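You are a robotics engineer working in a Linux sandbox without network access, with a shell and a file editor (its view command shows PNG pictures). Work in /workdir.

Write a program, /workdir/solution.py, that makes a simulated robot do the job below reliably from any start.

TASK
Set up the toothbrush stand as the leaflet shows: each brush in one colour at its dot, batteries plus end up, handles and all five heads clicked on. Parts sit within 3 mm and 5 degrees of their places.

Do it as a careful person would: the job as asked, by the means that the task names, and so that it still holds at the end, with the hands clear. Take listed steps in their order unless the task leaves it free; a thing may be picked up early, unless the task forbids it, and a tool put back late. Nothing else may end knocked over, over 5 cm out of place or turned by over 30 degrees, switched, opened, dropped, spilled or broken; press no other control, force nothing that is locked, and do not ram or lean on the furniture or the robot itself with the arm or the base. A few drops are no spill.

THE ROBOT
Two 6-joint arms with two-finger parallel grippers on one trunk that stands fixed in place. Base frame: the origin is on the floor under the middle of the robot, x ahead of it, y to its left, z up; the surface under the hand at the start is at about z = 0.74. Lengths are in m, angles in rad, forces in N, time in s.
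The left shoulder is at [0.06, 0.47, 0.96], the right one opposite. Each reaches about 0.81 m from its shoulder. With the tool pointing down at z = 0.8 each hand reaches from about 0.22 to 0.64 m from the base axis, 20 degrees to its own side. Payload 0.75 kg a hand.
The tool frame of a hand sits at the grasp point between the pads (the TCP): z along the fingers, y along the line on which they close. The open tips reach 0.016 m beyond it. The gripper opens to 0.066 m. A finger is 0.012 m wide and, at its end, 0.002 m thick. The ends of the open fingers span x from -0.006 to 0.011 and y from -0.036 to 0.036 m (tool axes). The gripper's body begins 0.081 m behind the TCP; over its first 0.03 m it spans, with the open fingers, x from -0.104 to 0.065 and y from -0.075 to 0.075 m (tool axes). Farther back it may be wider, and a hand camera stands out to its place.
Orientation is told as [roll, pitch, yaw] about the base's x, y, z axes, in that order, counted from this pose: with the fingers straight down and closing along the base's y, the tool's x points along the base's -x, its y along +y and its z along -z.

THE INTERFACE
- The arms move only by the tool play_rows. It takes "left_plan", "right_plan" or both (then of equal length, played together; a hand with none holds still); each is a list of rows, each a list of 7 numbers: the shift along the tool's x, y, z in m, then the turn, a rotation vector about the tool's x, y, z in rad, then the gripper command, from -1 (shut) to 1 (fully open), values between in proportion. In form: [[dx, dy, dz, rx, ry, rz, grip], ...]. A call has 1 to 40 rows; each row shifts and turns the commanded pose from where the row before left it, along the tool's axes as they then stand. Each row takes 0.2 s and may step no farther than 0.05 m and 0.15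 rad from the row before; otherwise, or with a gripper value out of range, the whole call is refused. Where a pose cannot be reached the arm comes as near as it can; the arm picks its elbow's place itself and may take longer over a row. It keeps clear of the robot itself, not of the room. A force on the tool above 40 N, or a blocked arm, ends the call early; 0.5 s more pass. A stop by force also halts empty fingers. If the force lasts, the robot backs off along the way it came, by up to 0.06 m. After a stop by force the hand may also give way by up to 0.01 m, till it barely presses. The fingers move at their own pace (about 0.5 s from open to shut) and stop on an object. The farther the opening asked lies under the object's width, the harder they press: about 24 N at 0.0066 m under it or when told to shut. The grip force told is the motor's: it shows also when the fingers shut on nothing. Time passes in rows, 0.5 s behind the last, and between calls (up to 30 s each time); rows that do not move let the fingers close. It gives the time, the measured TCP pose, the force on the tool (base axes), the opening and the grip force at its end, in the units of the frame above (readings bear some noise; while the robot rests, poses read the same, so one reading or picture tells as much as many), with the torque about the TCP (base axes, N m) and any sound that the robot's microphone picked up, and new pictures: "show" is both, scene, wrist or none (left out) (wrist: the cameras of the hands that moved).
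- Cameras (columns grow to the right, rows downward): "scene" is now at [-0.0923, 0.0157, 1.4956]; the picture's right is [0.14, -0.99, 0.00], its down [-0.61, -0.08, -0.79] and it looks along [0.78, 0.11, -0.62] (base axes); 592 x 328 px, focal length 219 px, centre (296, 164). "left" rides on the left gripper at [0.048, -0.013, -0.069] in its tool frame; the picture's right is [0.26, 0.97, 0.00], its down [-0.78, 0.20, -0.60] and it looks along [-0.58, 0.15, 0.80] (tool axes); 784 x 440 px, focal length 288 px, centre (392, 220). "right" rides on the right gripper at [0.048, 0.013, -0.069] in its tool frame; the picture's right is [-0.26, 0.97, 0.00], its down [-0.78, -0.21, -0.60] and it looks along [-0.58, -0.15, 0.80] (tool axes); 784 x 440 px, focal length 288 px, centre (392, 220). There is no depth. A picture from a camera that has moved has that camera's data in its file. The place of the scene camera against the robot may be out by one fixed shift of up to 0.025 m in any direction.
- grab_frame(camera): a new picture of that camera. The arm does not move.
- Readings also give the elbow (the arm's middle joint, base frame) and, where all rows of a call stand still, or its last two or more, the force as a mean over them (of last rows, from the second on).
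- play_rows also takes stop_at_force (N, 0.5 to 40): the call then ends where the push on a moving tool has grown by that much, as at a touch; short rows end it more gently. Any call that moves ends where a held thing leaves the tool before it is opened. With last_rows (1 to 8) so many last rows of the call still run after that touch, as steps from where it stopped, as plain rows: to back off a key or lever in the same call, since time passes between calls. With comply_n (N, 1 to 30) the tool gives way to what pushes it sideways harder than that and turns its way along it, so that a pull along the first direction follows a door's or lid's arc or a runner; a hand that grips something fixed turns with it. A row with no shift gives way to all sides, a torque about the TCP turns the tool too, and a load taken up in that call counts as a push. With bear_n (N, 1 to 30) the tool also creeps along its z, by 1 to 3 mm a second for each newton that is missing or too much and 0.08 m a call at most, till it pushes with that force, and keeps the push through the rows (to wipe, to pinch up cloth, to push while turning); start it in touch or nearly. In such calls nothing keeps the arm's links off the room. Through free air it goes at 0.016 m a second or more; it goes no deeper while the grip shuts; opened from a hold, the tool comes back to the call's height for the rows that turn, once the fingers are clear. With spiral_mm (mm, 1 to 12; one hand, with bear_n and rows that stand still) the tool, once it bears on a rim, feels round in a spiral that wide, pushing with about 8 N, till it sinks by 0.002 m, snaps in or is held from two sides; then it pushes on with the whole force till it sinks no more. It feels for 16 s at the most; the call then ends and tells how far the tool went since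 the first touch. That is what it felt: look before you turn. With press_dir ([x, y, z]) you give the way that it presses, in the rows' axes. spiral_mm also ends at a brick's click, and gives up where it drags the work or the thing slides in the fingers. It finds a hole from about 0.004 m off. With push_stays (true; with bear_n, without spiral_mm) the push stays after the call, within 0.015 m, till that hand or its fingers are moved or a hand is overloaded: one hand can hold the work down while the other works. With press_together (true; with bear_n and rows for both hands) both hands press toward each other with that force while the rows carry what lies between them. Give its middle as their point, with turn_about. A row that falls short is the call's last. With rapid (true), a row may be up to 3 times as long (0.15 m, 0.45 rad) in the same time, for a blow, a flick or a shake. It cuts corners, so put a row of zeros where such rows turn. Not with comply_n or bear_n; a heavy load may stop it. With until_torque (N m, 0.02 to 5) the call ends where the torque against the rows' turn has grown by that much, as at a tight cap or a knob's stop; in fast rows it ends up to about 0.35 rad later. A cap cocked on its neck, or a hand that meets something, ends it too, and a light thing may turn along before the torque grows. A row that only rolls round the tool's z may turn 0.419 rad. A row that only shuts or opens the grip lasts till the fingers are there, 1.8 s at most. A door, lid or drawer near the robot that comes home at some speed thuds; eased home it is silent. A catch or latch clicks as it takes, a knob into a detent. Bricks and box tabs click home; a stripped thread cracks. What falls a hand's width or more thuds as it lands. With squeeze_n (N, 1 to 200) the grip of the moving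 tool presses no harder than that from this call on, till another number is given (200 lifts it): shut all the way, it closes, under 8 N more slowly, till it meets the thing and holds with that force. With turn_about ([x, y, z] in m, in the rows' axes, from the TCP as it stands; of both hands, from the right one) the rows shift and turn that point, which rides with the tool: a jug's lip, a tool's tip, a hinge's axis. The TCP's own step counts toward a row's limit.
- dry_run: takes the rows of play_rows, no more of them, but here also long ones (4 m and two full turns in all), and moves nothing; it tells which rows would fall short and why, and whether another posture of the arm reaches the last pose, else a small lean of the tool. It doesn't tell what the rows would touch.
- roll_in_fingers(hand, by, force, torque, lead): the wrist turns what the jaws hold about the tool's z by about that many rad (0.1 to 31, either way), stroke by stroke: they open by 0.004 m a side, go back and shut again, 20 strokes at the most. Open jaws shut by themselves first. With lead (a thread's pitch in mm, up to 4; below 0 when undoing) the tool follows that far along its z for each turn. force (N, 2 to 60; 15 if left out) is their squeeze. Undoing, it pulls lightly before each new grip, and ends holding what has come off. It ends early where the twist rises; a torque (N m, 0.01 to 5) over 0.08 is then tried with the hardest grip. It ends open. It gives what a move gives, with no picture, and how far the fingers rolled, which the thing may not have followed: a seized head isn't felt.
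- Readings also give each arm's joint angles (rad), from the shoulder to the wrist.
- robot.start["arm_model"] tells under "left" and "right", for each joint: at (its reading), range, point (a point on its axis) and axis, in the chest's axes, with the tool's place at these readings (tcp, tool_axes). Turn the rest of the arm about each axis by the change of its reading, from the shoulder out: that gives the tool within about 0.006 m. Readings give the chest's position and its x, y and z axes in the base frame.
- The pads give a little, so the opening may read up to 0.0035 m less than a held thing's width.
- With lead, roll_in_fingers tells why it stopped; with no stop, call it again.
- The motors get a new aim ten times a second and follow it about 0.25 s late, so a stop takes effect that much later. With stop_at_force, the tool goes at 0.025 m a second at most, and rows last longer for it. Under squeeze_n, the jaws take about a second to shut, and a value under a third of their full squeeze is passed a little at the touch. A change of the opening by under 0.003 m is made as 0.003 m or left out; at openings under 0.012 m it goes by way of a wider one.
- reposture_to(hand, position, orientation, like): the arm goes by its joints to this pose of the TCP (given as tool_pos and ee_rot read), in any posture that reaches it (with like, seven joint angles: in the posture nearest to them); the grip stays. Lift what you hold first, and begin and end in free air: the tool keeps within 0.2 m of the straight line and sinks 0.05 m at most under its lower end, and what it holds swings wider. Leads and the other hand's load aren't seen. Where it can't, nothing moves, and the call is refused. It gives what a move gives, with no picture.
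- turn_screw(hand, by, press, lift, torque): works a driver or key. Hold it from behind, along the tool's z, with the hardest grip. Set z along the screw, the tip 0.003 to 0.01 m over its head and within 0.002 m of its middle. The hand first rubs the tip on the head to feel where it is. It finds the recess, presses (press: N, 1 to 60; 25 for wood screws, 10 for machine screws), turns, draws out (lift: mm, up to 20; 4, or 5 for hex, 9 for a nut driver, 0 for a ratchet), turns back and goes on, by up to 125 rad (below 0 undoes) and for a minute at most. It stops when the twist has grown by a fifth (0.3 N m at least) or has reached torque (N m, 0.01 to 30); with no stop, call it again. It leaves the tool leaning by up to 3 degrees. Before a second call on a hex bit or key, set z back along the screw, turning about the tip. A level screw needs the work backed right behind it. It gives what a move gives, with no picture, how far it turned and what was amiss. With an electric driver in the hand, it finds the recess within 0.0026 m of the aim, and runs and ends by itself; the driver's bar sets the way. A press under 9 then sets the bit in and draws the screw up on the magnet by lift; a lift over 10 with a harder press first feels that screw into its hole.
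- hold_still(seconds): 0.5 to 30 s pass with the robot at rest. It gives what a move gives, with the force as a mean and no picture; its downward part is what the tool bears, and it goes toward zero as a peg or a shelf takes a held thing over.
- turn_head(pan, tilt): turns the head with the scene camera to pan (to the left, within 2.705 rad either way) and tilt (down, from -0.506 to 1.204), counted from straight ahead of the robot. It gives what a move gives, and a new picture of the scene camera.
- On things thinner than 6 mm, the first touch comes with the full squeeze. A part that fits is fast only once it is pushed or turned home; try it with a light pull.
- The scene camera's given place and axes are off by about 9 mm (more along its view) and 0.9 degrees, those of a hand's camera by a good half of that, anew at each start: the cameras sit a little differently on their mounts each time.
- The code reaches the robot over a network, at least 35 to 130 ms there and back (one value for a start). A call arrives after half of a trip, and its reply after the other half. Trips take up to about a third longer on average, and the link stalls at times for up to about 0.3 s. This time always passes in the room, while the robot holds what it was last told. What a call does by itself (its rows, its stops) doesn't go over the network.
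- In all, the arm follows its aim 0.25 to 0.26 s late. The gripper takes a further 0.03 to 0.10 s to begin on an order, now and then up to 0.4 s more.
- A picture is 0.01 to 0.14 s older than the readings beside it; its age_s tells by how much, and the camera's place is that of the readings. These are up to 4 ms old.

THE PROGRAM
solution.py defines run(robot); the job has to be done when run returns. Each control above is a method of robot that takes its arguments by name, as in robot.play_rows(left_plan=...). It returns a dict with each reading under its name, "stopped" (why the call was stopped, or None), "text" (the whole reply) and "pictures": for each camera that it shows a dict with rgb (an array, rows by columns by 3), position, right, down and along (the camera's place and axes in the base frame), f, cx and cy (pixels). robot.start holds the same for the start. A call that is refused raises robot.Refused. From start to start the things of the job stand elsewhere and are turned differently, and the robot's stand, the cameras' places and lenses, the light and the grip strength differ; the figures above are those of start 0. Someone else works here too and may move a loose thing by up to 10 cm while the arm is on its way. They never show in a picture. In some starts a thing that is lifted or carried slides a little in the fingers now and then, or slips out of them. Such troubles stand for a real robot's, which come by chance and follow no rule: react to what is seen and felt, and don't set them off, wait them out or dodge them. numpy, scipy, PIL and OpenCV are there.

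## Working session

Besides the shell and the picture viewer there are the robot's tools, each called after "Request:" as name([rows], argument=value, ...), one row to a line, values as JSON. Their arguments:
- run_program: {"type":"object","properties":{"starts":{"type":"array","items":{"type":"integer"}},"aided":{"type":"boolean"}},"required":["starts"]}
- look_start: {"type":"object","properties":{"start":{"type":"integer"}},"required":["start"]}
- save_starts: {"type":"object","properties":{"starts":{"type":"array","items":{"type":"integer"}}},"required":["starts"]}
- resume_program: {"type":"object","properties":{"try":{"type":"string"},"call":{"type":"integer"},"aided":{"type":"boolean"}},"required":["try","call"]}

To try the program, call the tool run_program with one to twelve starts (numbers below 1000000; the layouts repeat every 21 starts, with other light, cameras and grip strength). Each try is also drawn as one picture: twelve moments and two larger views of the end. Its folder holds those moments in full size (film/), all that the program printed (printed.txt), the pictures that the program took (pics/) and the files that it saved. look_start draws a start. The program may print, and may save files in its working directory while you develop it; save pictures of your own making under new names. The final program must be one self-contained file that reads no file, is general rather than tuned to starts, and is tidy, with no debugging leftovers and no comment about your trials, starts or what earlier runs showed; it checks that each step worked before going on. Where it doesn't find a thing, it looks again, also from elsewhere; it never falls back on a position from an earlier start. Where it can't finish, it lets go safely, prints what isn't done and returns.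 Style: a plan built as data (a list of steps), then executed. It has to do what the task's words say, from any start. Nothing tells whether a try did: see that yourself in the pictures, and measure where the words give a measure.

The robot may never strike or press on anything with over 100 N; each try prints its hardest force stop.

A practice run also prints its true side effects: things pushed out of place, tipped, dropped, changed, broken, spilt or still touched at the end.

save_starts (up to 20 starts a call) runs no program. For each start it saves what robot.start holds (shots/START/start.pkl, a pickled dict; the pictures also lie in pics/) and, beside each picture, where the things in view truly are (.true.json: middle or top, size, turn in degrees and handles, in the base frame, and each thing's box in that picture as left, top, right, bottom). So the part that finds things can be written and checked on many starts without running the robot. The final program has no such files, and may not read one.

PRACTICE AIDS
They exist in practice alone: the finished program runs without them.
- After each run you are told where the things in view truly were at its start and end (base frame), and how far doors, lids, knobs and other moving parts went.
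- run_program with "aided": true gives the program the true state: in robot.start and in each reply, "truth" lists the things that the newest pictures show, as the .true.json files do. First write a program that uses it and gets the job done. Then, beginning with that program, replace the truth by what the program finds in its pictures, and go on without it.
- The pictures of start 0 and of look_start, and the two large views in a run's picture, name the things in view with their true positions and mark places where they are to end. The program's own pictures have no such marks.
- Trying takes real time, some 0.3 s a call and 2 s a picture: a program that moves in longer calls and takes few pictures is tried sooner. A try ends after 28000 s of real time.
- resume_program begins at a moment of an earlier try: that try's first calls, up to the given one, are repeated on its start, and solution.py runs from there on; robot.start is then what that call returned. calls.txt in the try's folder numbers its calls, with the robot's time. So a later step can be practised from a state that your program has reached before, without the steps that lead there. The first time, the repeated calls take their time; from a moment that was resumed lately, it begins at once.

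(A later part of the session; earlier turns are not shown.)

```bash
cd /workdir && sed -n 1060,1600p solution.py
```

```text
        for hand, reading, place, seen, weight in self.sightings:
            x, y, yaw = self.places[place]
            pose = hand.camera(reading) @ seen
            miss = step_between(pose, level(x, y, TABLE, yaw))
            slopes = np.zeros((6, len(pull)))
            first = 12 * self.hands.index(hand)
            slopes[:, first:first + 12] = self.slopes(hand, reading + hand.arm.offsets, pose[:3, 3])
            slopes[[0, 1, 5], size + 3 * place + np.arange(3)] = -1
            self.misses.append(miss @ weight @ miss)
            weight = weight / (1 + self.misses[-1] / 20)
            normal += slopes.T @ weight @ slopes
            pull += slopes.T @ weight @ miss
        change = np.linalg.solve(normal, pull)
        self.errors += change[:size].reshape(self.errors.shape)
        self.places = list(self.places + change[size:].reshape(-1, 3))
        for hand, errors in zip(self.hands, self.errors):
            hand.arm.offsets = errors[:6].copy()
            hand.mount = nudged(CAMERA_MOUNT[hand.side], errors[6:])

    def telling(self, hand, tools, point, count):
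        """Those of the tool poses whose views together tell most about the errors."""
        slopes = [np.c_[self.slopes(hand, hand.arm.joints(tool), point), np.eye(6)[:, [0, 1, 5]]]
                  for tool in tools]
        gains = np.array([slope.T @ doubt(1.5, 0.3) @ slope for slope in slopes])
        known, chosen = np.diag(np.r_[self.SPREAD ** -2.0, 1, 1, 1]), []
        for _ in range(min(count, len(tools))):
            worth = np.linalg.slogdet(known + gains)[1]
            worth[chosen] = -np.inf
            chosen.append(int(worth.argmax()))
            known = known + gains[chosen[-1]]
        return tools[chosen]


# ------------------------------------------------------------ the workplace

CRUISE = 0.135
# Mean and spread of the changes to the joints with which a way round things is sought.
DETOUR = ([0, -0.15, 0, 0, 0, 0], [0.12, 0.1, 0.12, 0, 0.12, 0])


def kit():
    parts = []
    for colour in COLOURS:
        parts += [Thing(f"{colour} case", "case", case_shape(colour), colour),
                  Thing(f"{colour} handle", "handle", handle_shape(colour), colour),
                  Thing(f"{colour} ring", "ring", ring_shape(colour), colour)]
    parts += [Thing("tube", "tube", TUBE, "red"), Thing("cup", "cup", CUP, "yellow"),
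              Thing("hood", "hood", HOOD, "clear")]
    parts += [Thing("battery", "battery", BATTERY, "red") for _ in range(3)]
    return parts + [Thing("head", "head", HEAD, "grey") for _ in range(5)]


class Workplace:
    """What stands where, and how the hands get about in it."""

    def __init__(self, robot):
        self.robot = robot
        self.hands = [Hand(robot, "left"), Hand(robot, "right")]
        self.stand = Thing("stand", "stand", STAND, "white")
        self.leaflet = Thing("leaflet", "leaflet", LEAFLET, "white")
        self.handle_board = Thing("handle board", "board", HANDLE_BOARD, "wood")
        self.peg_board = Thing("peg board", "board", PEG_BOARD, "wood")
        self.fixtures = [self.stand, self.leaflet, self.handle_board, self.peg_board]
        self.parts = kit()
        for part in self.parts:
            part.carrier = {"handle": self.handle_board, "ring": self.peg_board,
                            "head": self.peg_board}.get(part.kind)
        for head, peg in zip(self.parts[-len(HEAD_PEGS):], HEAD_PEGS):
            head.seat = peg

    def riders(self, carrier):
        return [part for part in self.parts if part.carrier is carrier and part.seat is not None]

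    def put(self, thing, pose):
        """Puts a thing on the map, with all that rides on it."""
        thing.pose = pose
        for rider in self.riders(thing):
            rider.pose = None if pose is None else pose @ rider.seat

    def seat(self, part, pose):
        """Notes that a part is on the stand."""
        part.pose, part.carrier, part.seat = pose, self.stand, invert(self.stand.pose) @ pose

    def things(self, *without):
        """Everything whose place is known and that no hand holds."""
        without = [*without, *(hand.load for hand in self.hands)]
        return [thing for thing in self.fixtures + self.parts
                if thing.pose is not None and thing not in without]

    @staticmethod
    def clearance(tools, balls, things, table=True):
        """For each tool pose, the least gap (up to 3 cm) from balls in its frame."""
        centres = tools[:, :3, :3] @ balls[:, :3].T + tools[:, :3, 3:]
        centres, radii = centres.swapaxes(0, 1).reshape(3, -1), np.tile(balls[:, 3], len(tools))
        gaps = centres[2] - (TABLE if table else 0)
        for thing in things:
            skin, near = carry(thing.pose, thing.shape.skin).T, slice(None)
            for axis in (2, 1, 0):
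                low, high = skin[axis].min(), skin[axis].max()
                close = np.abs(centres[axis, near] - (low + high) / 2) - radii[near]
                close = np.flatnonzero(close < (high - low) / 2 + 0.03)
                near = close if axis == 2 else near[close]
            if len(near):
                gaps[near] = np.minimum(gaps[near], thing.distance(centres[:, near].T))
        return np.minimum((gaps - radii).reshape(len(tools), len(balls)).min(1), 0.03)

    @staticmethod
    def bulk(hand):
        """Balls for a hand's gripper and for what it holds."""
        balls = gripper_balls(hand.opening)
        if hand.load:
            skin = carry(hand.hold, hand.load.shape.skin[::5])
            balls = np.vstack([balls, np.c_[skin, np.zeros(len(skin))]])
        return balls

    @staticmethod
    def ascent(hand, tool, rise):
        """Joint angles straight up from a tool pose, as far as the arm reaches."""
        tools = np.array([shifted(tool, Z * z) for z in np.linspace(0, max(rise, 0), 12)])
        leeway = hand.arm.leeway(tools)
        reached = np.logical_and.accumulate(leeway >= min(leeway[0], -0.05))
        return hand.arm.within(hand.arm.joints(tools[reached]))

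    def route(self, hand, tool, detours=150):
        """Joint paths up, across and down to a pose: the plainest that keep clear of things.

        Gives by how much they keep the gap that is wanted, and the paths.
        """
        ends, balls, things = np.array([hand.goal, tool]), self.bulk(hand), self.things()
        tight = self.clearance(ends, balls, things) - MM
        lowest = [(carry(end, balls[:, :3])[:, 2] - balls[:, 3]).min() for end in ends]
        short = length(ends[0, :3, 3] - ends[1, :3, 3]) < 0.03
        heights = np.arange(TABLE + (0 if short else CRUISE), TABLE + 0.34, 0.02)
        chance, best = np.random.default_rng(0), (-np.inf, None)
        for number, height in enumerate([*heights, *chance.choice(heights, detours)]):
            up, down = (self.ascent(hand, end, height - low) for end, low in zip(ends, lowest))
            corners = [up[-1], down[-1]]
            if number >= len(heights):
                corners[1:1] = hand.arm.within(corners + chance.normal(*DETOUR, (2, 6)), 0.04)
            across = np.vstack([np.linspace(a, b, int(np.abs(b - a).max() / 0.04) + 2)
                                for a, b in zip(corners, corners[1:])])
            tools = np.array([hand.arm.tool(joints) for joints in across])
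            away = length(tools[:, None, :3, 3] - ends[:, :3, 3])
            margin = np.min(self.clearance(tools, balls, things)
                            - np.minimum((tight + 0.3 * away).min(1), 0.022))
            if margin > best[0]:
                best = margin, (up, across, down[::-1])
            if margin > 0:
                break
        return best

    def partner(self, hand):
        return self.hands[1 - self.hands.index(hand)]

    def elbow_room(self, hand, path):
        """The least gap to the other arm along a joint path."""
        theirs = self.partner(hand).limbs(self.partner(hand).joints)
        return min((cdist(ours[:, :3], theirs[:, :3]) - ours[:, 3:] - theirs[:, 3]).min()
                   for ours in map(hand.limbs, path))

    @staticmethod
    def follow(hand, margin, paths):
        paces = (GENTLE, FAST if margin > 0 else GENTLE, GENTLE)
        hand.play([command for path, pace in zip(paths, paces)
                   for command in hand.commands(path, pace)])

    def travel(self, hand, tool):
        """Moves a hand through free air, with the other one out of the way."""
        self.park(self.partner(hand))
        if hand.astray:
            self.park(hand)
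        margin, paths = self.route(hand, tool)
        if margin < -0.014:
            raise Trouble(f"the {hand.side} hand has no free way")
        self.follow(hand, margin, paths)

    def park(self, hand, directly=False):
        if not hand.parked:
            rest = tool_pose((0.33, 0.55 * hand.arm.sign, 1.04), 0.3 * hand.arm.sign, 0)
            for _ in range(0 if directly else 3):
                with contextlib.suppress(OutOfReach):
                    self.follow(hand, *self.route(hand, rest))
                    break
            hand.reposture(hand.arm.joints(rest))
            hand.parked = True

    def viewpoints(self, hand, point, distances, floor=TABLE + 0.16, swings=range(-90, 91, 15),
                   tilts=range(-12, 37, 12)):
        """Free tool poses from which the camera sees a point below the fingertips."""
        bearing = np.arctan2(*(point - hand.arm.shoulder)[1::-1])
        sight = turn(Y * -15 * DEG) @ Z
        tools = np.array([tool_pose(point, bearing + swing * DEG, tilt * DEG)
                          @ frame(-hand.mount[:3, 3] - distance * sight)
                          for distance in distances for swing in swings for tilt in tilts])
        tools = tools[(hand.arm.leeway(tools) > 0.05) & (tools[:, 2, 3] > floor)]
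        return tools[self.clearance(tools, gripper_balls(FULL_OPEN), self.things()) > 0.029]

    def look_from(self, hand, tool):
        with contextlib.suppress(OutOfReach):
            self.travel(hand, tool)
        hand.jaw = hand.jaw if hand.load else FULL_OPEN
        hand.play([hand.command] * 2)
        return hand.look()


# ---------------------------------------------------------- finding things

ROUND = ("case", "battery", "ring", "cup")
SLIM = ("battery", "handle", "head")
RESTING = doubt((6, 6, 2), (0.4, 0.4, 12))
# Height of the patch of colour by which a part is first noticed.
PATCH_HEIGHT = {"battery": 35 * MM, "handle": 12 * MM, "tube": 68 * MM, "head": 30 * MM}
AROUND = np.array([X, Y, -X, -Y]) * 7 * MM


def patch_of(part):
    return Z * PATCH_HEIGHT.get(part.kind, part.shape.middle[2])


def resting_poses(part, fallen):
    """Poses about the origin in which a part can rest: upright, or else fallen over."""
    if not fallen:
        yaws = [0] if part.kind in ROUND else range(0, 360 if part.kind != "hood" else 180, 30)
        return [level(0, 0, 0, yaw * DEG) for yaw in yaws]
    rolls = {"hood": (0, 90), "head": (90, 180, 270), "handle": (0, 90, 180, 270)}
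    poses, skin = [], part.shape.skin - part.shape.middle
    for roll in rolls.get(part.kind, (0,)):
        leans = [turn(X * pitch * DEG) @ turn(Z * roll * DEG) for pitch in range(80, 101)]
        lean = max(leans, key=lambda rotation: (skin @ rotation[2]).min())
        poses += [frame(rotation=turn(Z * yaw * DEG) @ lean) for yaw in range(0, 360, 20)]
    poses.append(frame(rotation=turn(X * np.pi)))
    return [shifted(pose, -Z * (part.shape.skin @ pose[2, :3]).min()) for pose in poses]


class Eyes:
    """Keeps the workplace's map true to the pictures."""

    def __init__(self, place):
        self.place = place
        self.calibration = Calibration(place.hands)

    def first_glance(self):
        """Places stand and leaflet roughly, from the head's camera."""
        place = self.place
        picture = place.robot.turn_head(pan=0.0, tilt=0.8)["pictures"]["scene"]
        axes = np.array([picture["right"], picture["down"], picture["along"]]).T
        view = View(picture, frame(picture["position"], Rotation.from_matrix(axes).as_matrix()),
                    np.ones(3) * WHITE)
        ground = Ground((0.1, 0.9), (-0.55, 0.6), 0.008)
        white = ground.evidence([view], "white", TABLE + 0.02)
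        _, x, y, yaw = ground.best_place([(white, slab_pattern(STAND, 0.035))],
                                         np.arange(0, 180, 4) * DEG, 0.24)
        place.stand.pose = level(x, y, TABLE, yaw)
        self.find_leaflet([view])

    def find_leaflet(self, views):
        def foot_line(points):
            across, back = np.abs(points[..., 0]), points[..., 1]
            return ((across < 0.21) * (np.abs(back - 0.07) < 0.07) * 1.0
                    - (across < 0.21) * (np.abs(back + 0.02) < 0.02) * 2.0
                    - (np.abs(across - 0.27) < 0.04) * (np.abs(back) < 0.03))

        ground = Ground((0.45, 1.15), (-0.7, 0.8), 0.008)
        white = ground.evidence(views, "white", TABLE)
        white[self.place.stand.distance(ground.at(TABLE)) < 0.035] = -1
        _, x, y, yaw = ground.best_place([(white, foot_line)], np.arange(-135, -44, 3) * DEG, 0.32)
        self.place.leaflet.pose = level(x, y, TABLE, yaw)

    def spot_stand(self, view, shift, swing, flips=(0,)):
        """Fits the stand in a view, within about a shift and a swing of where it was."""
        stand, top = self.place.stand, TABLE + STAND_TOP * MM
        ground = Ground(*(stand.pose[:2, 3:] + np.array([-1, 1]) * (shift + 0.22)), 0.004)
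        layers = [(ground.evidence([view], "white", top), slab_pattern(STAND))] * 3
        layers += [(np.maximum(ground.evidence([view], colour, top), 0),
                    spot_pattern(SOCKET_X[colour] * MM, -29 * MM, 6 * MM)) for colour in COLOURS]
        yaws = yaw_of(stand.pose) + np.arange(-swing, swing + DEG, 3 * DEG)
        fits = []
        for flip in flips:
            _, x, y, yaw = ground.best_place(layers, yaws + flip, 0.22)
            fits += [fit(stand.at(level(x, y, TABLE, yaw)), [view], doubt(20, 4), reach,
                         self.place.things(stand)) for reach in (12, 24)]
        fits = [found for found in fits if found.match > 0.6 and found.agreeing(COLOURS) > 0.6]
        return max(fits, key=lambda found: found.match, default=None)

    @staticmethod
    def balance(view, pose):
        """Takes the stand's top for the camera's white."""
        points = carry(pose, np.array([(x, y, STAND_TOP) for x in range(-180, 181, 3)
                                       for y in range(-39, 40, 3)]) * MM)
        rgb = sample(view.raw, view.pixels(points[view.shows(points)])).astype(float)
        lit = rgb[(rgb.max(1) < CLIPPED) & (rgb.min(1) > 0.45 * np.median(rgb))]
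        if len(lit) > 60:
            tint = np.median(lit / lit.mean(1, keepdims=True), axis=0)
            brightness = np.percentile((rgb / tint).max(1), 70)
            view.hand.white += 0.5 * (tint * brightness - view.hand.white)

    def calibrate(self):
        """Looks at the stand from many postures of both arms; gives the views."""
        place, calibration, views = self.place, self.calibration, []
        for hand in place.hands:
            tools = place.viewpoints(hand, place.stand.middle, (0.23, 0.28, 0.33))
            tools = list(calibration.telling(hand, tools, place.stand.middle, 10))
            while tools:
                nearest = np.abs(hand.arm.joints(np.array(tools)) - hand.joints).max(1).argmin()
                views.append(place.look_from(hand, tools.pop(nearest)))
                found = self.spot_stand(views[-1], 0.05, 12 * DEG, (0, np.pi))
                if found:
                    if not calibration.places:
                        calibration.new_place(found.pose)
                    calibration.add(views[-1], found)
                    self.balance(views[-1], found.pose)
                    place.stand.pose = calibration.place
            calibration.note_fingers(hand, [view for view in views if view.hand is hand])
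        if len(calibration.sightings) < 6:
            raise Trouble("the stand was not found")
        for reach in (14, 7, 4):
            calibration.solve()
            place.stand.pose, calibration.sightings = calibration.place, []
            views = [view.hand.view(view.picture, view.reading, view.opening) for view in views]
            for view in views:
                found = fit(place.stand, [view], doubt(reach / 2, reach / 12), reach)
                if found.match > 0.6:
                    calibration.note(view, found)
        calibration.solve()
        place.stand.pose = calibration.place
        return [view.hand.view(view.picture, view.reading, view.opening) for view in views]

    def views_of(self, thing, views, count=3):
        """The views that show a thing best."""
        others = self.place.things(thing)
        near = [view for view in views if view.shows(thing.middle[None])[0]]

        def cost(view):
            end_on = angle_between(view.eye - thing.middle, thing.pose[:3, 2]) < 20 * DEG
            return length(view.eye - thing.middle) * (1 + (end_on and thing.kind in SLIM))

        return sorted(sorted(near, key=cost)[:2 * count], key=lambda view: cost(view)
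                      / (0.05 + Outline(view, thing, others).share))[:count]

    def confirm(self, thing, views, prior=RESTING):
        """Fits a thing to its best views; gives how well they bear it out, and its pose."""
        near, things = self.views_of(thing, views), self.place.things()
        if not near:
            return 0, thing.pose
        pose = fit(thing, near, prior, 8, things).pose
        fits = [fit(thing.at(pose), [view], doubt(2.5, 1), 5, things) for view in near]
        merits = [found.merit(thing) for found in fits]
        counts = np.array([found.count for found in fits])
        return merits @ counts / (counts.sum() + 10), pose

    def table(self, cell, around=None, radius=0.17):
        """A map of what the hands can reach, or of the part of it around a point."""
        ground = Ground((0.18, 0.85), (-0.72, 0.8), cell)
        ground.open = np.min([length(ground.xy - hand.arm.shoulder[:2])
                              for hand in self.place.hands], axis=0) < 0.82
        if around is not None:
            ground.open &= length(ground.xy - around[:2]) < radius
        if self.place.leaflet.pose is not None:
            across, back, _ = localise(self.place.leaflet.pose, ground.at(TABLE)).transpose(2, 0, 1)
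            ground.open &= (back < 0.01) | (np.abs(across) > 0.2)
        return ground

    def chart_table(self, views):
        """Notes the rectangle of the table's top."""
        ground = Ground((0.1, 0.7), (-0.9, 0.95), 0.01)
        top = ground.evidence(views, "table", TABLE) > 0.3
        top = cv2.morphologyEx(top.astype(np.uint8), cv2.MORPH_OPEN, disc(2))
        _, labels, stats, _ = cv2.connectedComponentsWithStats(
            cv2.morphologyEx(top, cv2.MORPH_CLOSE, disc(3)))
        top = labels == 1 + stats[1:, 4].argmax()
        self.table_top = cv2.convexHull(ground.xy[top].astype(np.float32))

    def on_table(self, ground):
        return np.array([[cv2.pointPolygonTest(self.table_top, point, True) > 0.05
                          for point in row] for row in ground.xy.tolist()])

    def refind_stand(self):
        """Finds the stand after it was slid, with both cameras."""
        place, calibration, fresh = self.place, self.calibration, True
        for hand in sorted(place.hands, key=lambda hand: hand.parked):
            tools = place.viewpoints(hand, place.stand.middle, (0.22, 0.27))
            for tool in calibration.telling(hand, tools, place.stand.middle, 2):
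                view = place.look_from(hand, tool)
                found = self.spot_stand(view, 0.05, (30 if fresh else 6) * DEG)
                if found:
                    if fresh:
                        calibration.new_place(found.pose)
                    calibration.add(view, found)
                    place.put(place.stand, calibration.place)
                    fresh = False
        if fresh:
            raise Trouble("the stand was not found")

    def finds(self, thing, where):
        """Looks for a thing that is not where it was: nearby first, then everywhere."""
        thing.carrier = thing.seat = None
        self.place.put(thing, None)
        return self.survey([], [thing], where) or self.survey([], [thing])

    def search(self, thing, where):
        if thing is self.place.stand:
            self.refind_stand()
        elif not self.finds(thing, where):
            raise DeadEnd(f"the {thing.name} was not found")

    def find_board(self, board, seats, views, around):
        """Finds a board by its wood and its filled seats, and the coloured parts in those."""
        place, ground = self.place, self.table(0.004, around, 0.26)
        wood = ground.evidence(views, "wood", TABLE + board.shape.height) * ground.open
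        for other in place.things(board):
            wood[other.distance(ground.at(TABLE + 0.01)) < 0] = -1
        parts = [part for part in place.parts if part.carrier is board]
        fresh = [part for part in parts if part.seat is None]

        def spots(points):
            away = np.min([length(points[..., :2] - seat[:2, 3]) for seat in seats], axis=0)
            return (away < 0.028) * 0.25 - (away < 0.012) * 1.25

        layers = [(wood, slab_pattern(board.shape))] * 2 + [(wood, spots)] * bool(fresh)
        score, x, y, yaw = ground.best_place(layers, np.arange(0, 360, 3) * DEG, 0.15)
        if score < 0.3:
            return

        def sign(part, pose):
            return evidence(views, part.colour, carry(pose, patch_of(part) + AROUND)).sum()

        def signs(pose):
            return sum(max(sign(part, pose @ seat) for seat in
                           (seats if part in fresh else [part.seat])) for part in parts)

        pose = max((level(x, y, TABLE, yaw + quarter * np.pi / 2) for quarter in
                    range(0, 4, 1 if board is place.handle_board else 2)), key=signs)
        place.put(board, self.confirm(board.at(pose), views, doubt((3, 3, 1), (0.2, 0.2, 2)))[1])
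        for part in fresh:
            seat = max(seats, key=lambda seat: sign(part, board.pose @ seat))
            merit, _ = self.confirm(part.at(board.pose @ seat), views, doubt((4, 4, 1), (0.2, 0.2, 2)))
            if merit > 0.25:
                part.seat, part.pose = seat, board.pose @ seat

    def floor(self, points):
        """Height of the table, or of a board or the stand, under points."""
        heights = np.full(points.shape[:-1], TABLE)
        for thing in self.place.things():
            if thing.kind in ("board", "stand"):
                heights[thing.distance(points * [1, 1, 0] + Z * (TABLE + MM)) < 0] += thing.shape.height
        return heights

    def hunches(self, colour, height, views, around):
        """Unexplained points, at a height over the floor, that show a colour from all sides."""
        if around is not None:
            yield around
        ground = self.table(0.004, around)
        points = ground.at(self.floor(ground.at(TABLE)) + height)
        signs = np.full(ground.open.shape, -1, np.float32)
        views = [copy.copy(view) for view in views]
        for view in views:
            known = np.zeros_like(view.free)
            for thing in self.place.things():
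                if thing.colour == colour or colour == "grey" and thing.kind not in ("board", "cup"):
                    view.hull(carry(thing.pose, thing.shape.skin), known)
            view.free = view.free & (1 - cv2.dilate(known, disc(4)))
        signs[ground.open] = evidence(views, colour, points[ground.open])
        likely = signs > -0.6
        for thing in self.place.things():
            signs[likely] -= 2 * (thing.distance(points[likely]) < 0.005)
        signs = cv2.GaussianBlur(np.maximum(signs, -1), (0, 0), 1)
        for _ in range(4):
            peak = np.unravel_index(signs.argmax(), signs.shape)
            if signs[peak] < -0.5:
                return
            away = length(points - points[peak])
            weights = np.maximum(signs - signs[peak] + 0.3, 0) * (away < 0.04)
            yield np.tensordot(weights, points, 2) / weights.sum()
            signs[away < 0.025] = -1

    def find_part(self, part, views, around=None):
        """Looks for a part, upright or fallen, wherever its colour shows."""
        best, things = (0.33 if part.kind == "battery" else 0.42, None), self.place.things()
        for fallen in (False, True):
            poses = resting_poses(part, fallen)
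            prior = doubt((8, 8, 2), (3, 3, 15)) if fallen else RESTING
            for point in self.hunches(part.colour, carry(poses[0], patch_of(part))[2], views, around):
                guesses = [part.at(shifted(pose, (point - carry(pose, patch_of(part))) * [1, 1, 0]
                                           + Z * self.floor(point))) for pose in poses]
                near = self.views_of(guesses[0], views, 2)
                fits = [fit(guess, near, prior, 8, things) for guess in guesses if near]
                for rough in sorted(fits, key=lambda found: -found.match)[:3]:
                    merit, pose = self.confirm(part.at(rough.pose), views, prior)
                    merit -= 0.12 * (1 - pose[2, 2])
                    if merit > best[0] and all(thing.distance(part.at(pose).middle) > 0
                                               for thing in things):
                        best = (merit, pose)
                if best[0] > 0.62:
                    break
            if best[0] > 0.62:
                break
        part.pose = best[1]
        if part.pose is not None:
            part.carrier = None
        if part.kind == "tube" and part.pose is not None:
            self.read_tube(part, views)

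    def read_tube(self, tube, views):
        """Turns the tube's pose so that its print lies on the front."""
        print_area = np.array([(x, -9, z) for x in range(-6, 7) for z in range(52, 72)]) * MM
        sides = []
        for pose in (tube.pose, tube.pose @ level(0, 0, 0, np.pi)):
            points, inks = carry(pose, print_area), []
            for view in views:
                if (angle_between(view.eye - tube.middle, -pose[:3, 1]) < 65 * DEG
                        and length(view.eye - tube.middle) < 0.45 and view.shows(points).all()
                        and not hidden(points[::37], view.eye, self.place.things(tube)).any()):
                    rgb = view.colours(view.pixels(points))
                    inks.append(np.std(rgb[:, 1] / (rgb[:, 0] + 0.02)))
            sides.append((np.median(inks) if inks else 0.045, pose))
        tube.pose = max(sides, key=lambda side: side[0])[1]

    def interpret(self, views, wanted, around, last_round):
        """Finds what it can of the wanted things."""
        place = self.place
        for board, seats in ((place.handle_board, HANDLE_HOLES), (place.peg_board, RING_POSTS)):
            if any(thing.pose is None and board in (thing, thing.carrier) for thing in wanted):
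                self.find_board(board, seats, views, around)
        for part in wanted:
            if part.pose is None and part in place.parts and (last_round or not part.carrier):
                self.find_part(part, views, around)

    def survey(self, views, wanted, around=None):
        """Looks over the table, more closely each round, till the wanted things are found."""
        place, views = self.place, list(views)
        grid = Ground((0.27, 0.82), (-0.66, 0.76), 0.03).xy.reshape(-1, 2)
        cells = np.c_[grid, np.full(len(grid), TABLE + 0.03)]
        cells = cells[np.min([length(grid - hand.arm.shoulder[:2]) for hand in place.hands], 0) < 0.8]
        if around is not None:
            cells = cells[length(cells[:, :2] - around[:2]) < 0.16]
        spots = cells[np.all(np.round(cells[:, :2] / 0.03) % (4 if around is None else 2) == 0, 1)]

        def seen(view, limit):
            return (view.shows(cells) & (length(cells - view.eye) < limit)
                    & ~hidden(cells, view.eye, place.things()))
```

```bash
cd /workdir && sed -n 1600,2150p solution.py
```

```text
        for limit, times in ((0.42, 1), (0.36, 2), (0.30, 3)):
            options = []
            for hand in place.hands:
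                probe = copy.copy(hand.open_view)
                for spot in spots:
                    for tool in place.viewpoints(hand, spot, [limit - 0.1], swings=(-50, 0, 50)):
                        probe.pose = tool @ hand.mount
                        options.append((hand, tool, seen(probe, limit)))
            count = sum(seen(view, limit).astype(int) for view in views) + np.zeros(len(cells))
            chosen = []
            while options:
                gains = [(shown & (count < times)).sum() for _, _, shown in options]
                if max(gains) < 4:
                    break
                chosen.append(options.pop(int(np.argmax(gains))))
                count += chosen[-1][2]
            for hand, tool, _ in sorted(chosen, key=lambda o: (o[0].parked, o[0].side, o[1][1, 3])):
                views.append(place.look_from(hand, tool))
            if around is None:
                self.find_leaflet(views)
                self.chart_table(views)
            self.interpret(views[::-1], wanted, around, times == 3)
            if all(thing.pose is not None for thing in wanted):
                return True
        return False


# ---------------------------------------------------------- choosing grasps

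PINCH = np.array([3.7, 0, 10]) * MM
FINGERTIP = np.array([3.7, 0, 15.7]) * MM
TILTS = np.array([-45, -30, -15, 0, 8, 16, 24, 32, 40, 48, 54, 58, 62]) * DEG
AZIMUTHS = np.arange(0, 360, 11.25) * DEG
JAW_MARGIN = 5 * MM


@dataclass
class Grip:
    """Where to pinch a part, in mm and degrees, and what speaks against it.

    Flats take the tool at an azimuth, which repeats with a period, or askew by up to
    some angle.  A grip that is short of the part's axis only serves to fetch it.
    """
    height: float
    width: float
    azimuth: float = None
    period: float = 180
    askew: float = 0
    short: float = 0
    cost: float = 0


GRIPS = {"case": [Grip(30, 26)],
         "battery": [Grip(47, 14.3), Grip(30, 14.3, cost=0.3), Grip(30, 14.3, short=3, cost=2)],
         "handle": [Grip(68, 24)],
         "ring": [Grip(7.7, 21.6)],
         "head": [Grip(22, 13, 22.5, 45), Grip(36, 9.7, cost=0.6), Grip(48, 7.8, cost=1),
                  Grip(20, 13, short=3, cost=2)],
         "hood": [Grip(70, 40, 90), Grip(74, 56, 90, askew=34, short=12, cost=0.3)],
         "tube": [Grip(98, 10, 0), Grip(32, 26, 22.5, 45, cost=0.3)],
         "cup": [Grip(64, 55.9), Grip(74, 56.8, cost=0.3),
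                 Grip(75, 56.5, short=10, cost=2), Grip(75, 52, short=18, cost=4)]}
RELAY = {"head": 3.0, "ring": 1.0, "tube": 0.1}
SQUEEZE = {"hood": 14, "tube": 18, "cup": 13}


@dataclass
class Move:
    """One hand takes a part by a grasp (the tool in the part's frame) to a pose."""
    hand: Hand
    grasp: np.ndarray
    grip: Grip
    goal: np.ndarray
    cost: float

    @property
    def width(self):
        return self.grip.width * MM


def stand_off(shape, grasp):
    """The move back along the fingers that takes the tool well clear of a part."""
    skin = localise(grasp, shape.skin)
    between = np.abs(skin[:, 0] - PINCH[0]) < 0.03
    return frame(Z * (skin[between, 2].min(initial=0) - 0.028))


@functools.cache
def ways_to_hold(kind):
    """By grip, tilt and azimuth: the tool in a part's frame, its stand-off, how awkward it is."""
    part, grips = next(part for part in kit() if part.kind == kind).at(np.eye(4)), GRIPS[kind]
    tools = np.array([[[
        level(0, 0, 0, azimuth) @ tool_pose((-grip.short * MM, 0, grip.height * MM), 0, tilt)
        @ frame(-PINCH) for azimuth in AZIMUTHS] for tilt in TILTS] for grip in grips])
    backs = np.array([tool @ stand_off(part.shape, tool) for tool in tools.reshape(-1, 4, 4)])
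    awkward = np.zeros(tools.shape[:3])
    for number, grip in enumerate(grips):
        gaps = Workplace.clearance(tools[number].reshape(-1, 4, 4),
                                   gripper_balls(grip.width * MM, 0.004), [part], table=False)
        fits = gaps.reshape(len(TILTS), -1) > -1.5 * MM
        leaning = ((TILTS - 16 * DEG) / (50 * DEG)) ** 2 + 0.5 * (TILTS < 0)
        if kind in ("ring", "head", "hood", "cup"):
            leaning += 1.5 * ramp(TILTS, 30 * DEG, 50 * DEG)
        awkward[number] = grip.cost + leaning[:, None]
        if grip.azimuth is not None:
            skew = np.abs(wrap(AZIMUTHS / DEG - grip.azimuth, grip.period))
            fits &= skew < grip.askew + 1
            awkward[number] += skew / 30
        awkward[number][~fits] = np.inf
    return tools, backs.reshape(tools.shape), awkward


class Grasps:
    """Rates all ways to hold a part, by hand, grip, tilt and azimuth."""

    def __init__(self, place, part):
        self.place, self.part, self.grips = place, part, GRIPS[part.kind]
        self.tools, self.backs, awkward = ways_to_hold(part.kind)
        self.own = np.array([awkward] * 2)
        for move in part.tried:
            alike = (self.tools[..., :3, :3] * move.grasp[:3, :3]).sum((-1, -2)) > 2.8
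            self.own[place.hands.index(move.hand)] += 0.4 * alike

    def costs(self, pose, things, seated=False):
        """What it costs to have the part in a pose, for every way to hold it."""
        costs = np.full(self.own.shape, np.inf)
        things = [thing for thing in things
                  if length(thing.middle - pose[:3, 3]) < thing.shape.radius + 0.3]
        depth = max(step.depth for step in PLAN if step.kind == self.part.kind) * MM * seated
        for side, hand in enumerate(self.place.hands):
            for number, grip in enumerate(self.grips):
                live = np.isfinite(self.own[side, number])
                if grip.short and seated:
                    continue
                tools, backs = pose @ self.tools[number][live], pose @ self.backs[number][live]
                leeway = np.min([hand.arm.leeway(poses) + spare for poses, spare in (
                    (tools, 0), (shifted(tools, Z * 0.04), 0), (backs, 0.09),
                    (shifted(tools, Z * (depth + 0.015)), 0.09))], axis=0)
                live[live] = leeway > 0.03
                tools, leeway = tools[leeway > 0.03], leeway[leeway > 0.03]
                if not len(tools):
                    continue
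                balls = gripper_balls(grip.width * MM + 2 * JAW_MARGIN)
                gaps = self.place.clearance(tools, balls, things)
                for shift in [*(Z * np.array([[0.02], [0.045], [0.075]])),
                              *(-tools[:, :3, 2] * np.array([[[0.02]], [[0.045]]]))]:
                    free = gaps > 0
                    gaps[free] = np.minimum(gaps[free], self.place.clearance(
                        shifted(tools, shift)[free], balls, things))
                cost = (2.5 * ramp(gaps, 12 * MM, 0) ** 2 + 1.5 * ramp(leeway, 0.3, 0) ** 2
                        + self.own[side, number][live])
                costs[side, number][live] = np.where(gaps > 0.5 * MM, cost, np.inf)
        return costs

    def join(self, starts, ends, goal, turns):
        """The cheapest move between two cost tables, the goal turned by any of some steps."""
        totals = np.array([starts + np.roll(ends, -steps, axis=-1) for steps in turns])
        choice, side, *way = np.unravel_index(totals.argmin(), totals.shape)
        return Move(self.place.hands[side], self.tools[tuple(way)], self.grips[way[0]],
                    goal @ level(0, 0, 0, AZIMUTHS[turns[choice]]), totals.min())

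    def turns(self):
        """The azimuth steps by which the part may be turned without a difference."""
        count = len(AZIMUTHS)
        return (range(count) if self.part.kind in ROUND
                else (0, count // 2) if self.part.kind == "hood" else (0,))

    def plan(self, goal, spots):
        """The moves that bring the part to a goal: directly, or by way of one of the spots."""
        things, anyhow = self.place.things(self.part), range(len(AZIMUTHS))
        starts, ends = self.costs(self.part.pose, things), self.costs(goal, things, True)
        best = [self.join(starts, ends, goal, self.turns())]
        for spot in spots if best[0].cost > 4 else ():
            middles = self.costs(spot, things)
            for steps in (0,) if self.part.kind in ROUND else anyhow:
                there = np.roll(middles, -steps, axis=-1)
                moves = [self.join(starts, there, spot @ level(0, 0, 0, AZIMUTHS[steps]),
                                   anyhow if self.part.kind in ROUND else (0,)),
                         self.join(there, ends, goal, self.turns())]
                if sum(move.cost for move in moves) + 1 < sum(move.cost for move in best):
                    best = moves
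        return best


# ----------------------------------------------------------------- the plan

@dataclass
class Step:
    """One part onto its base (the stand, or the last part of a kind in that socket).

    Heights are in mm: z is that of the part's foot on the base; it has to come
    from higher by depth, and its fit is close over the last entry of that.
    Facing is the kind of part in that socket whose turn is checked afterwards.
    """
    kind: str
    socket: str
    base: str
    z: float
    depth: float
    entry: float
    clicks: bool = False
    y: float = 0
    facing: str = None

    @property
    def seat(self):
        x = SOCKET_X[self.socket] if self.base == "stand" else 0
        return level(x * MM, self.y * MM, self.z * MM)


PLAN = [*(Step("case", colour, "stand", 10, 17, 17) for colour in COLOURS),
        *(Step("battery", colour, "case", 8, 36, 36) for colour in COLOURS),
        *(Step("handle", colour, "case", 36, 22, 8, True, facing="handle") for colour in COLOURS),
        *(Step("ring", colour, "handle", 82, 26, 7, facing="handle") for colour in COLOURS),
        *(Step("head", colour, "handle", 90, 18, 18, clicks=True) for colour in COLOURS),
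        *(Step("head", "hood", "stand", 22, 16.5, 16.5, clicks=True, y=y) for y in (PEG_Y, -PEG_Y)),
        Step("hood", "hood", "stand", 22, 75, 5),
        Step("tube", "tube", "stand", 16, 11, 11, facing="tube"),
        Step("cup", "cup", "stand", 20, 7, 7)]


def finished(stand):
    """Each step's part as it will stand in the end."""
    parts, tops, result = kit(), {}, []
    for step in PLAN:
        part = next(part for part in parts if part.kind == step.kind and part.pose is None)
        part.pose = tops.get((step.base, step.socket), stand.pose) @ step.seat
        tops[step.kind, step.socket] = part.pose
        result.append(part)
    return result


# --------------------------------------------------------- sliding the stand

# Walls of the stand that the jaws can pinch: x, y, the tool's azimuth, width
# and how deep the fingertips go (mm and degrees).
WALLS = [(-128, 0, 90, 32, 8), (-17.5, 0, 90, 31, 8), (181.4, 0, 90, 18, 6),
         (146, 34.6, 0, 16.5, 6), (146, -34.6, 0, 16.5, 6)]
WALL_MARGIN = 8 * MM
FRICTION_RADIUS = 0.14
STRIDE = 0.02
STROKE_COST = 0.25


@dataclass
class Drag:
    """Strokes that slide the stand, each as (wall, its poses on the way)."""
    cost: float
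    end: np.ndarray
    strokes: list
    swept: frozenset


def levels(places):
    """Poses on the table for rows of (x, y, yaw)."""
    poses = np.zeros((*places.shape[:-1], 4, 4)) + np.eye(4)
    cos, sin = np.cos(places[..., 2]), np.sin(places[..., 2])
    poses[..., :2, :2] = np.stack([cos, -sin, sin, cos], -1).reshape(*cos.shape, 2, 2)
    poses[..., :2, 3], poses[..., 2, 3] = places[..., :2], TABLE
    return poses


def wall_grasps(wall):
    x, y, azimuth, _, depth = wall
    return np.array([tool_pose(np.array([x, y, STAND_TOP - depth + 2.5 * np.sin(tilt * DEG)]) * MM,
                               (azimuth + flip) * DEG, tilt * DEG) @ frame(-FINGERTIP)
                     for tilt in (12, 0, 24) for flip in (0, 180)])


class Slider:
    """Finds where the stand has to be for the hands to do all steps, and a way there."""

    def __init__(self, place):
        self.place = place
        self.grasps = {part.kind: Grasps(place, part) for part in kit()}

    def stretch(self, pose):
        """A quick measure of how far the arms have to reach with the stand in a pose."""
        far = {name: [length(carry(pose, X * x * MM)[:2] - hand.arm.shoulder[:2])
                      for hand in self.place.hands] for name, x in SOCKET_X.items()}
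        over = [min(far["tube"]) - 0.58, min(far["cup"]) - 0.62, min(far["hood"]) - 0.58,
                *(far[colour][0] - 0.68 for colour in COLOURS),
                *(far[colour][1] - 0.69 for colour in COLOURS)]
        return 12 * np.maximum(over, 0).sum()

    def trouble(self, pose):
        """What the steps would cost beyond the usual with the stand in a pose."""
        stand = self.place.stand.at(pose)
        parts, total = finished(stand), 0
        fixtures = [stand, *(thing for thing in self.place.things() if thing.kind == "leaflet")]
        for number in (18, 17, 19, 16, 12, 14, 0, 2, 6, 8, 9, 11):
            part = parts[number]
            costs = self.grasps[part.kind].costs(part.pose, fixtures + parts[:number], True)
            costs = costs.reshape(2, -1).min(1)
            sources = [other.middle for other in self.place.things() if other.kind == part.kind]
            nearer = int(np.mean(sources, axis=0)[1] < 0.1) if sources else 0
            total += max(0, min(costs[nearer], costs.min() + RELAY.get(part.kind, 0.2)) - 0.6)
            if total > 9:
                break
        return total

    def strokes(self, drag):
        """The drags that are one straight pull on one wall longer."""
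        things = self.place.things(self.place.stand)
        outlines = [carry(thing.pose, thing.shape.skin[thing.shape.skin[:, 2] < 0.05][::4]
                          if thing.upright else thing.shape.skin[::4]) for thing in things]
        ways = np.array([turn(Z * angle * DEG)[:2, 0] for angle in range(0, 360, 15)])
        for wall in WALLS:
            places, path = np.tile(drag.end, (len(ways), 1)), []
            for _ in range(9):
                path.append(places)
                arm = levels(places)[:, :2, :2] @ np.array(wall[:2]) * MM
                spin = ((arm[:, 0] * ways[:, 1] - arm[:, 1] * ways[:, 0])
                        / (FRICTION_RADIUS ** 2 + (arm ** 2).sum(1)))
                places = places + STRIDE * np.c_[ways - spin[:, None] * arm[:, ::-1] * [-1, 1], spin]
            path = np.stack(path, 1)
            poses = levels(path)
            tools = poses[:, :, None] @ wall_grasps(wall)
            reached = np.array([hand.arm.leeway(tools.reshape(-1, 4, 4)).reshape(tools.shape[:3])
                                for hand in self.place.hands]) > 0.15
            fine = np.logical_and.accumulate(reached, axis=2)
            fine = fine.any((0, 3)) & (path[..., 0] - 0.19 * np.abs(np.cos(path[..., 2])) > 0.2)
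            fine &= path[..., 0] > 0.35
            hits = []
            for thing, outline in zip(things, outlines):
                local = (outline[:, :2] - path[:, :, None, :2]) @ poses[:, :, :2, :2]
                gaps = length(np.maximum(np.abs(local) - STAND.high[:2], 0)).min(-1)
                hits.append(np.logical_or.accumulate(gaps < np.minimum(gaps[:, :1] - MM, 0.016), 1))
                if thing.kind in ("board", "leaflet"):
                    fine &= ~hits[-1]
            for way, count in zip(*np.nonzero(np.logical_and.accumulate(fine, axis=1))):
                swept = drag.swept | {thing for thing, hit in zip(things, hits) if hit[way, count]}
                if count > 1:
                    yield Drag(drag.cost + STROKE_COST + 0.04 * count + 0.4 * len(swept - drag.swept),
                               path[way, count], [*drag.strokes, (wall, poses[way, :count + 1])],
                               swept)

    def hold(self, stroke, things):
        """The hand and grasp that clear the things best during a stroke, with the gap."""
        wall, poses = stroke
        best, balls = (-1, None, None), gripper_balls(wall[3] * MM + 2 * WALL_MARGIN)
        for hand, grasp in itertools.product(self.place.hands, wall_grasps(wall)):
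            tools = poses @ grasp
            if hand.arm.leeway(tools).min() > 0.15:
                tools = np.array([*tools, *shifted(tools[[0, -1]], Z * 0.04)])
                gap = min(self.place.clearance(tools, balls, things, table=False).min(), 0.02)
                if gap > best[0]:
                    best = (gap, hand, grasp)
        return best

    def plan(self, gain):
        """The best drag of up to three strokes; none unless it is better by some gain."""
        stand = self.place.stand
        start = Drag(0, np.r_[stand.pose[:2, 3], yaw_of(stand.pose)], [], frozenset())
        cells, fresh = {None: start}, [start]
        best, rated = (self.trouble(stand.pose) - gain, start), 0

        def promise(drag):
            return drag.cost + self.stretch(levels(drag.end))

        for _ in range(3):
            grown, fresh = {}, [drag for drag in fresh if drag.cost + STROKE_COST < best[0]]
            for drag in (longer for drag in fresh for longer in self.strokes(drag)):
                cell = tuple(np.round(drag.end / (0.03, 0.03, 10 * DEG)))
                if cell not in cells or drag.cost < cells[cell].cost:
                    cells[cell] = grown[cell] = drag
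            fresh = sorted(grown.values(), key=promise)[:120:3]
        for drag in sorted(cells.values(), key=promise):
            if drag.cost >= best[0]:
                continue
            fixed = [thing for thing in self.place.things(stand) if thing not in drag.swept]
            if all(self.hold(stroke, fixed)[0] > 0.008 for stroke in drag.strokes):
                best = min(best, (drag.cost + self.trouble(levels(drag.end)), drag),
                           key=lambda choice: choice[0])
                rated += 1
                if rated > (25 if best[0] < 6 else 80):
                    break
        return best[1]


# ------------------------------------------------------------ handling parts

HOVER = 4 * MM
LEAD = 2.5 * MM
STALLED = 4.5 * MM
# Offsets of the aim, in mm along the tool's x and y, for one try after another.
AIMS = [(0, 0)] * 4 + [(1, 0), (-1, 0), (0, 1), (0, -1)]
# The parts that the other hand's camera watches going in, even at the first try.
SPOTTED = ("ring", "head", "hood", "tube", "cup")
# The parts whose turn about their axis hardly shows from close by.
FACED = ("handle", "head", "tube")
# Those of them whose turn is checked from in front.
TURNED = ("handle", "tube")


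class Lost(Trouble):
    """A thing is not where the map has it."""

    def __init__(self, thing, where):
        super().__init__(f"the {thing.name} is not where it was")
        self.thing, self.where = thing, where


def steadied(prior, pose, axis, spread):
    """A prior that also holds the turn about one of a pose's axes to a spread (degrees)."""
    return prior + np.outer(*[np.r_[0, 0, 0, pose[:3, axis]] / (spread * DEG)] * 2)


def variance(shift):
    """The covariance of a pose that is unsure by a shift."""
    return np.outer(*[np.r_[shift, 0, 0, 0]] * 2)


def straightened(pose, point):
    """The pose set upright about one of its own points."""
    straight = level(0, 0, 0, yaw_of(pose))
    return shifted(straight, carry(pose, point) - carry(straight, point))


def guesses(pose, spread, way):
    """Poses and reaches (pixels) to start fits from, for a doubt (mm) mostly along a way."""
    return [(pose, 4), (pose, 2 * spread + 3), (pose, 4 * spread + 4),
            *((shifted(pose, unit(way) * sign * spread * MM), spread + 4) for sign in (-1, 1))]


def swung(pose, point, rotation):
    """The pose turned about a point, by a rotation vector."""
    return frame(point, turn(rotation)) @ shifted(pose, -point)


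def in_the_fingers(part, tool, looseness=1):
    """The prior for a part that is pinched, and so turns about the pinch."""
    lever = np.eye(6)
    lever[:3, 3:] = np.cross(np.eye(3), part.pose[:3, 3] - carry(tool, PINCH)).T
    tilts = (2.5, 4, 2.5) if part.kind == "head" else (1.2, 4, 1.5)
    prior = lever.T @ doubt((2, 1, 2.5), tilts, tool) @ lever / looseness ** 2
    return steadied(prior, part.pose, 2, 0.03) if part.kind in FACED else prior


def slips(part, pose, tool, swings):
    """Poses into which a pinched part may have slid, or else swung."""
    along, pinch = pose[:3, 2], carry(tool, PINCH)
    turns = [np.cross(tool[:3, 1], along) * angle for angle in (-6, 6)]
    turns += [tool[:3, 1] * angle for angle in (-24, -12, 12, 24) if swings]
    turns += [along * angle for angle in (-24, -12, 12, 24) if part.kind == "hood"]
    return [*(shifted(pose, along * shift * MM) for shift in (-14, -7, 0, 7)),
            *(swung(pose, pinch, rotation * DEG) for rotation in turns)]


def height_over(hand, home):
    return hand.tool[2, 3] - home[2, 3]


def misplacement(hand, home):
    """The step that takes the held part to where a tool pose would have it."""
    return step_between(hand.tool @ hand.hold, home @ hand.hold)


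class Fitter:
    """The skills of one pick and one placement."""

    def __init__(self, place, eyes):
        self.place, self.eyes = place, eyes
        self.base = self.seat = self.spotter = None

    def sight(self, part, view, spread, facing=False):
        """Puts a part on the map where a close view shows it."""
        place, board = self.place, part.carrier
        twist = 0.1 if (board or part.kind in FACED) and not facing else 6
        if board and spread > 1.5:
            found = track(board, view, doubt(spread, (0.4, 0.4, 2)),
                          guesses(board.pose, spread, view.eye - part.middle),
                          place.things(board), place.riders(board))
            if found.match < 0.4:
                raise Lost(board, board.middle)
            place.put(board, straightened(found.pose, part.seat[:3, 3]))
            spread = 1.2
        prior = doubt(spread, (0.7, 0.7, twist) if part.upright else 4)
        found = track(part, view, prior, guesses(part.pose, spread, view.eye - part.middle),
                      place.things(part))
        if found.count < 15 or found.merit(part) < (
                0.2 if bare_edges(part.at(found.pose), view, place.things(part)).match > 0.66 else 0.33):
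            raise Lost(part, part.middle)
        pose = found.pose
        if part.kind in ROUND:
            pose = pose @ level(0, 0, 0, yaw_of(invert(pose) @ part.pose))
        part.pose = straightened(pose, part.shape.middle) if part.upright else pose

    def face(self, part):
        """A view of a handle's button or the tube's crimp, if a hand can get one."""
        place, front, options = self.place, -part.pose[:3, 1], []
        height, ways = (0.055, [front]) if part.kind == "handle" else (0.09, [Z + front, Z - front])
        point = carry(part.pose, Z * height)
        for hand in place.hands:
            for tool in place.viewpoints(hand, point, (0.16, 0.19, 0.23), TABLE + 0.09,
                                         tilts=range(0, 49, 12)):
                eye = (tool @ hand.mount)[:3, 3]
                angle = min(angle_between(eye - point, way) for way in ways)
                if angle < 65 * DEG and not hidden(point + AROUND, eye, place.things(part)).any():
                    options.append((angle + 3 * length(eye - point) + 0.3 * hand.parked, hand, tool))
        return place.look_from(*min(options, key=lambda one: one[0])[1:]) if options else None

    def orient(self, part):
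        """Makes sure of how a loose handle or the tube is turned."""
        if view := self.face(part):
            self.sight(part, view, 6, facing=True)
            if part.kind == "tube":
                self.eyes.read_tube(part, [view])

    def skew(self, part):
        """By how much a handle or the tube is turned in its seat."""
        if not (view := self.face(part)):
            return 0
        self.see_stand(view, 4)
        found, home = self.see_seated(view, part, (1.5, 1.5, 1), 8), view.hand.drift @ part.pose
        if part.kind == "tube":
            found = track(Thing("crimp", "tube", CRIMP, "red", home), view, doubt(3, (0.2, 0.2, 8)),
                          [(home, 4), (home, 8), (found.pose, 4)])
        return yaw_of(invert(home) @ found.pose) if found.match > 0.45 else 0

    def roomy(self, width, tool, part):
        """The jaws' opening for going round a part: wide, as far as its neighbours allow."""
        tools = np.array([tool @ frame(-Z * back) for back in (0, 0.015, 0.03)])
        openings = np.minimum(width + 2 * JAW_MARGIN + np.array([8, 4, 0]) * MM, FULL_OPEN)
        return next((opening for opening in openings if self.place.clearance(
            tools, gripper_balls(opening), self.place.things(part)).min() > 5 * MM), openings[-1])

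    def reach_for(self, part, move):
        """Brings the open fingers round a part, steering by camera."""
        place, hand = self.place, move.hand
        back = stand_off(part.shape, move.grasp)
        hand.jaw = FULL_OPEN
        place.travel(hand, part.pose @ move.grasp @ back @ frame(-Z * 0.006))
        for spread in (6, 2, 2):
            tool, expected = part.pose @ move.grasp, part.middle
            hand.settle(tool @ back, tool[:3, 2], 1.5 * MM, tries=2)
            self.sight(part, hand.look(), spread)
            if length(part.middle - expected) < 4 * MM:
                break
        tool = part.pose @ move.grasp
        hand.set_jaw(self.roomy(move.width, tool, part))
        hand.slide(tool @ frame(-Z * 0.008), 0.008)
        hand.learn(0.7)
        for tolerance in (1.6, 2, 2.5, 3):
            hand.slide(part.pose @ move.grasp, SLOW)
            hand.learn(0.7)
            self.sight(part, hand.look(), 1.5)
            miss = localise(hand.tool, (part.pose @ move.grasp)[:3, 3])
            if np.all(np.abs(miss) < np.array([1, 1.25, 1]) * tolerance * MM):
                return
```

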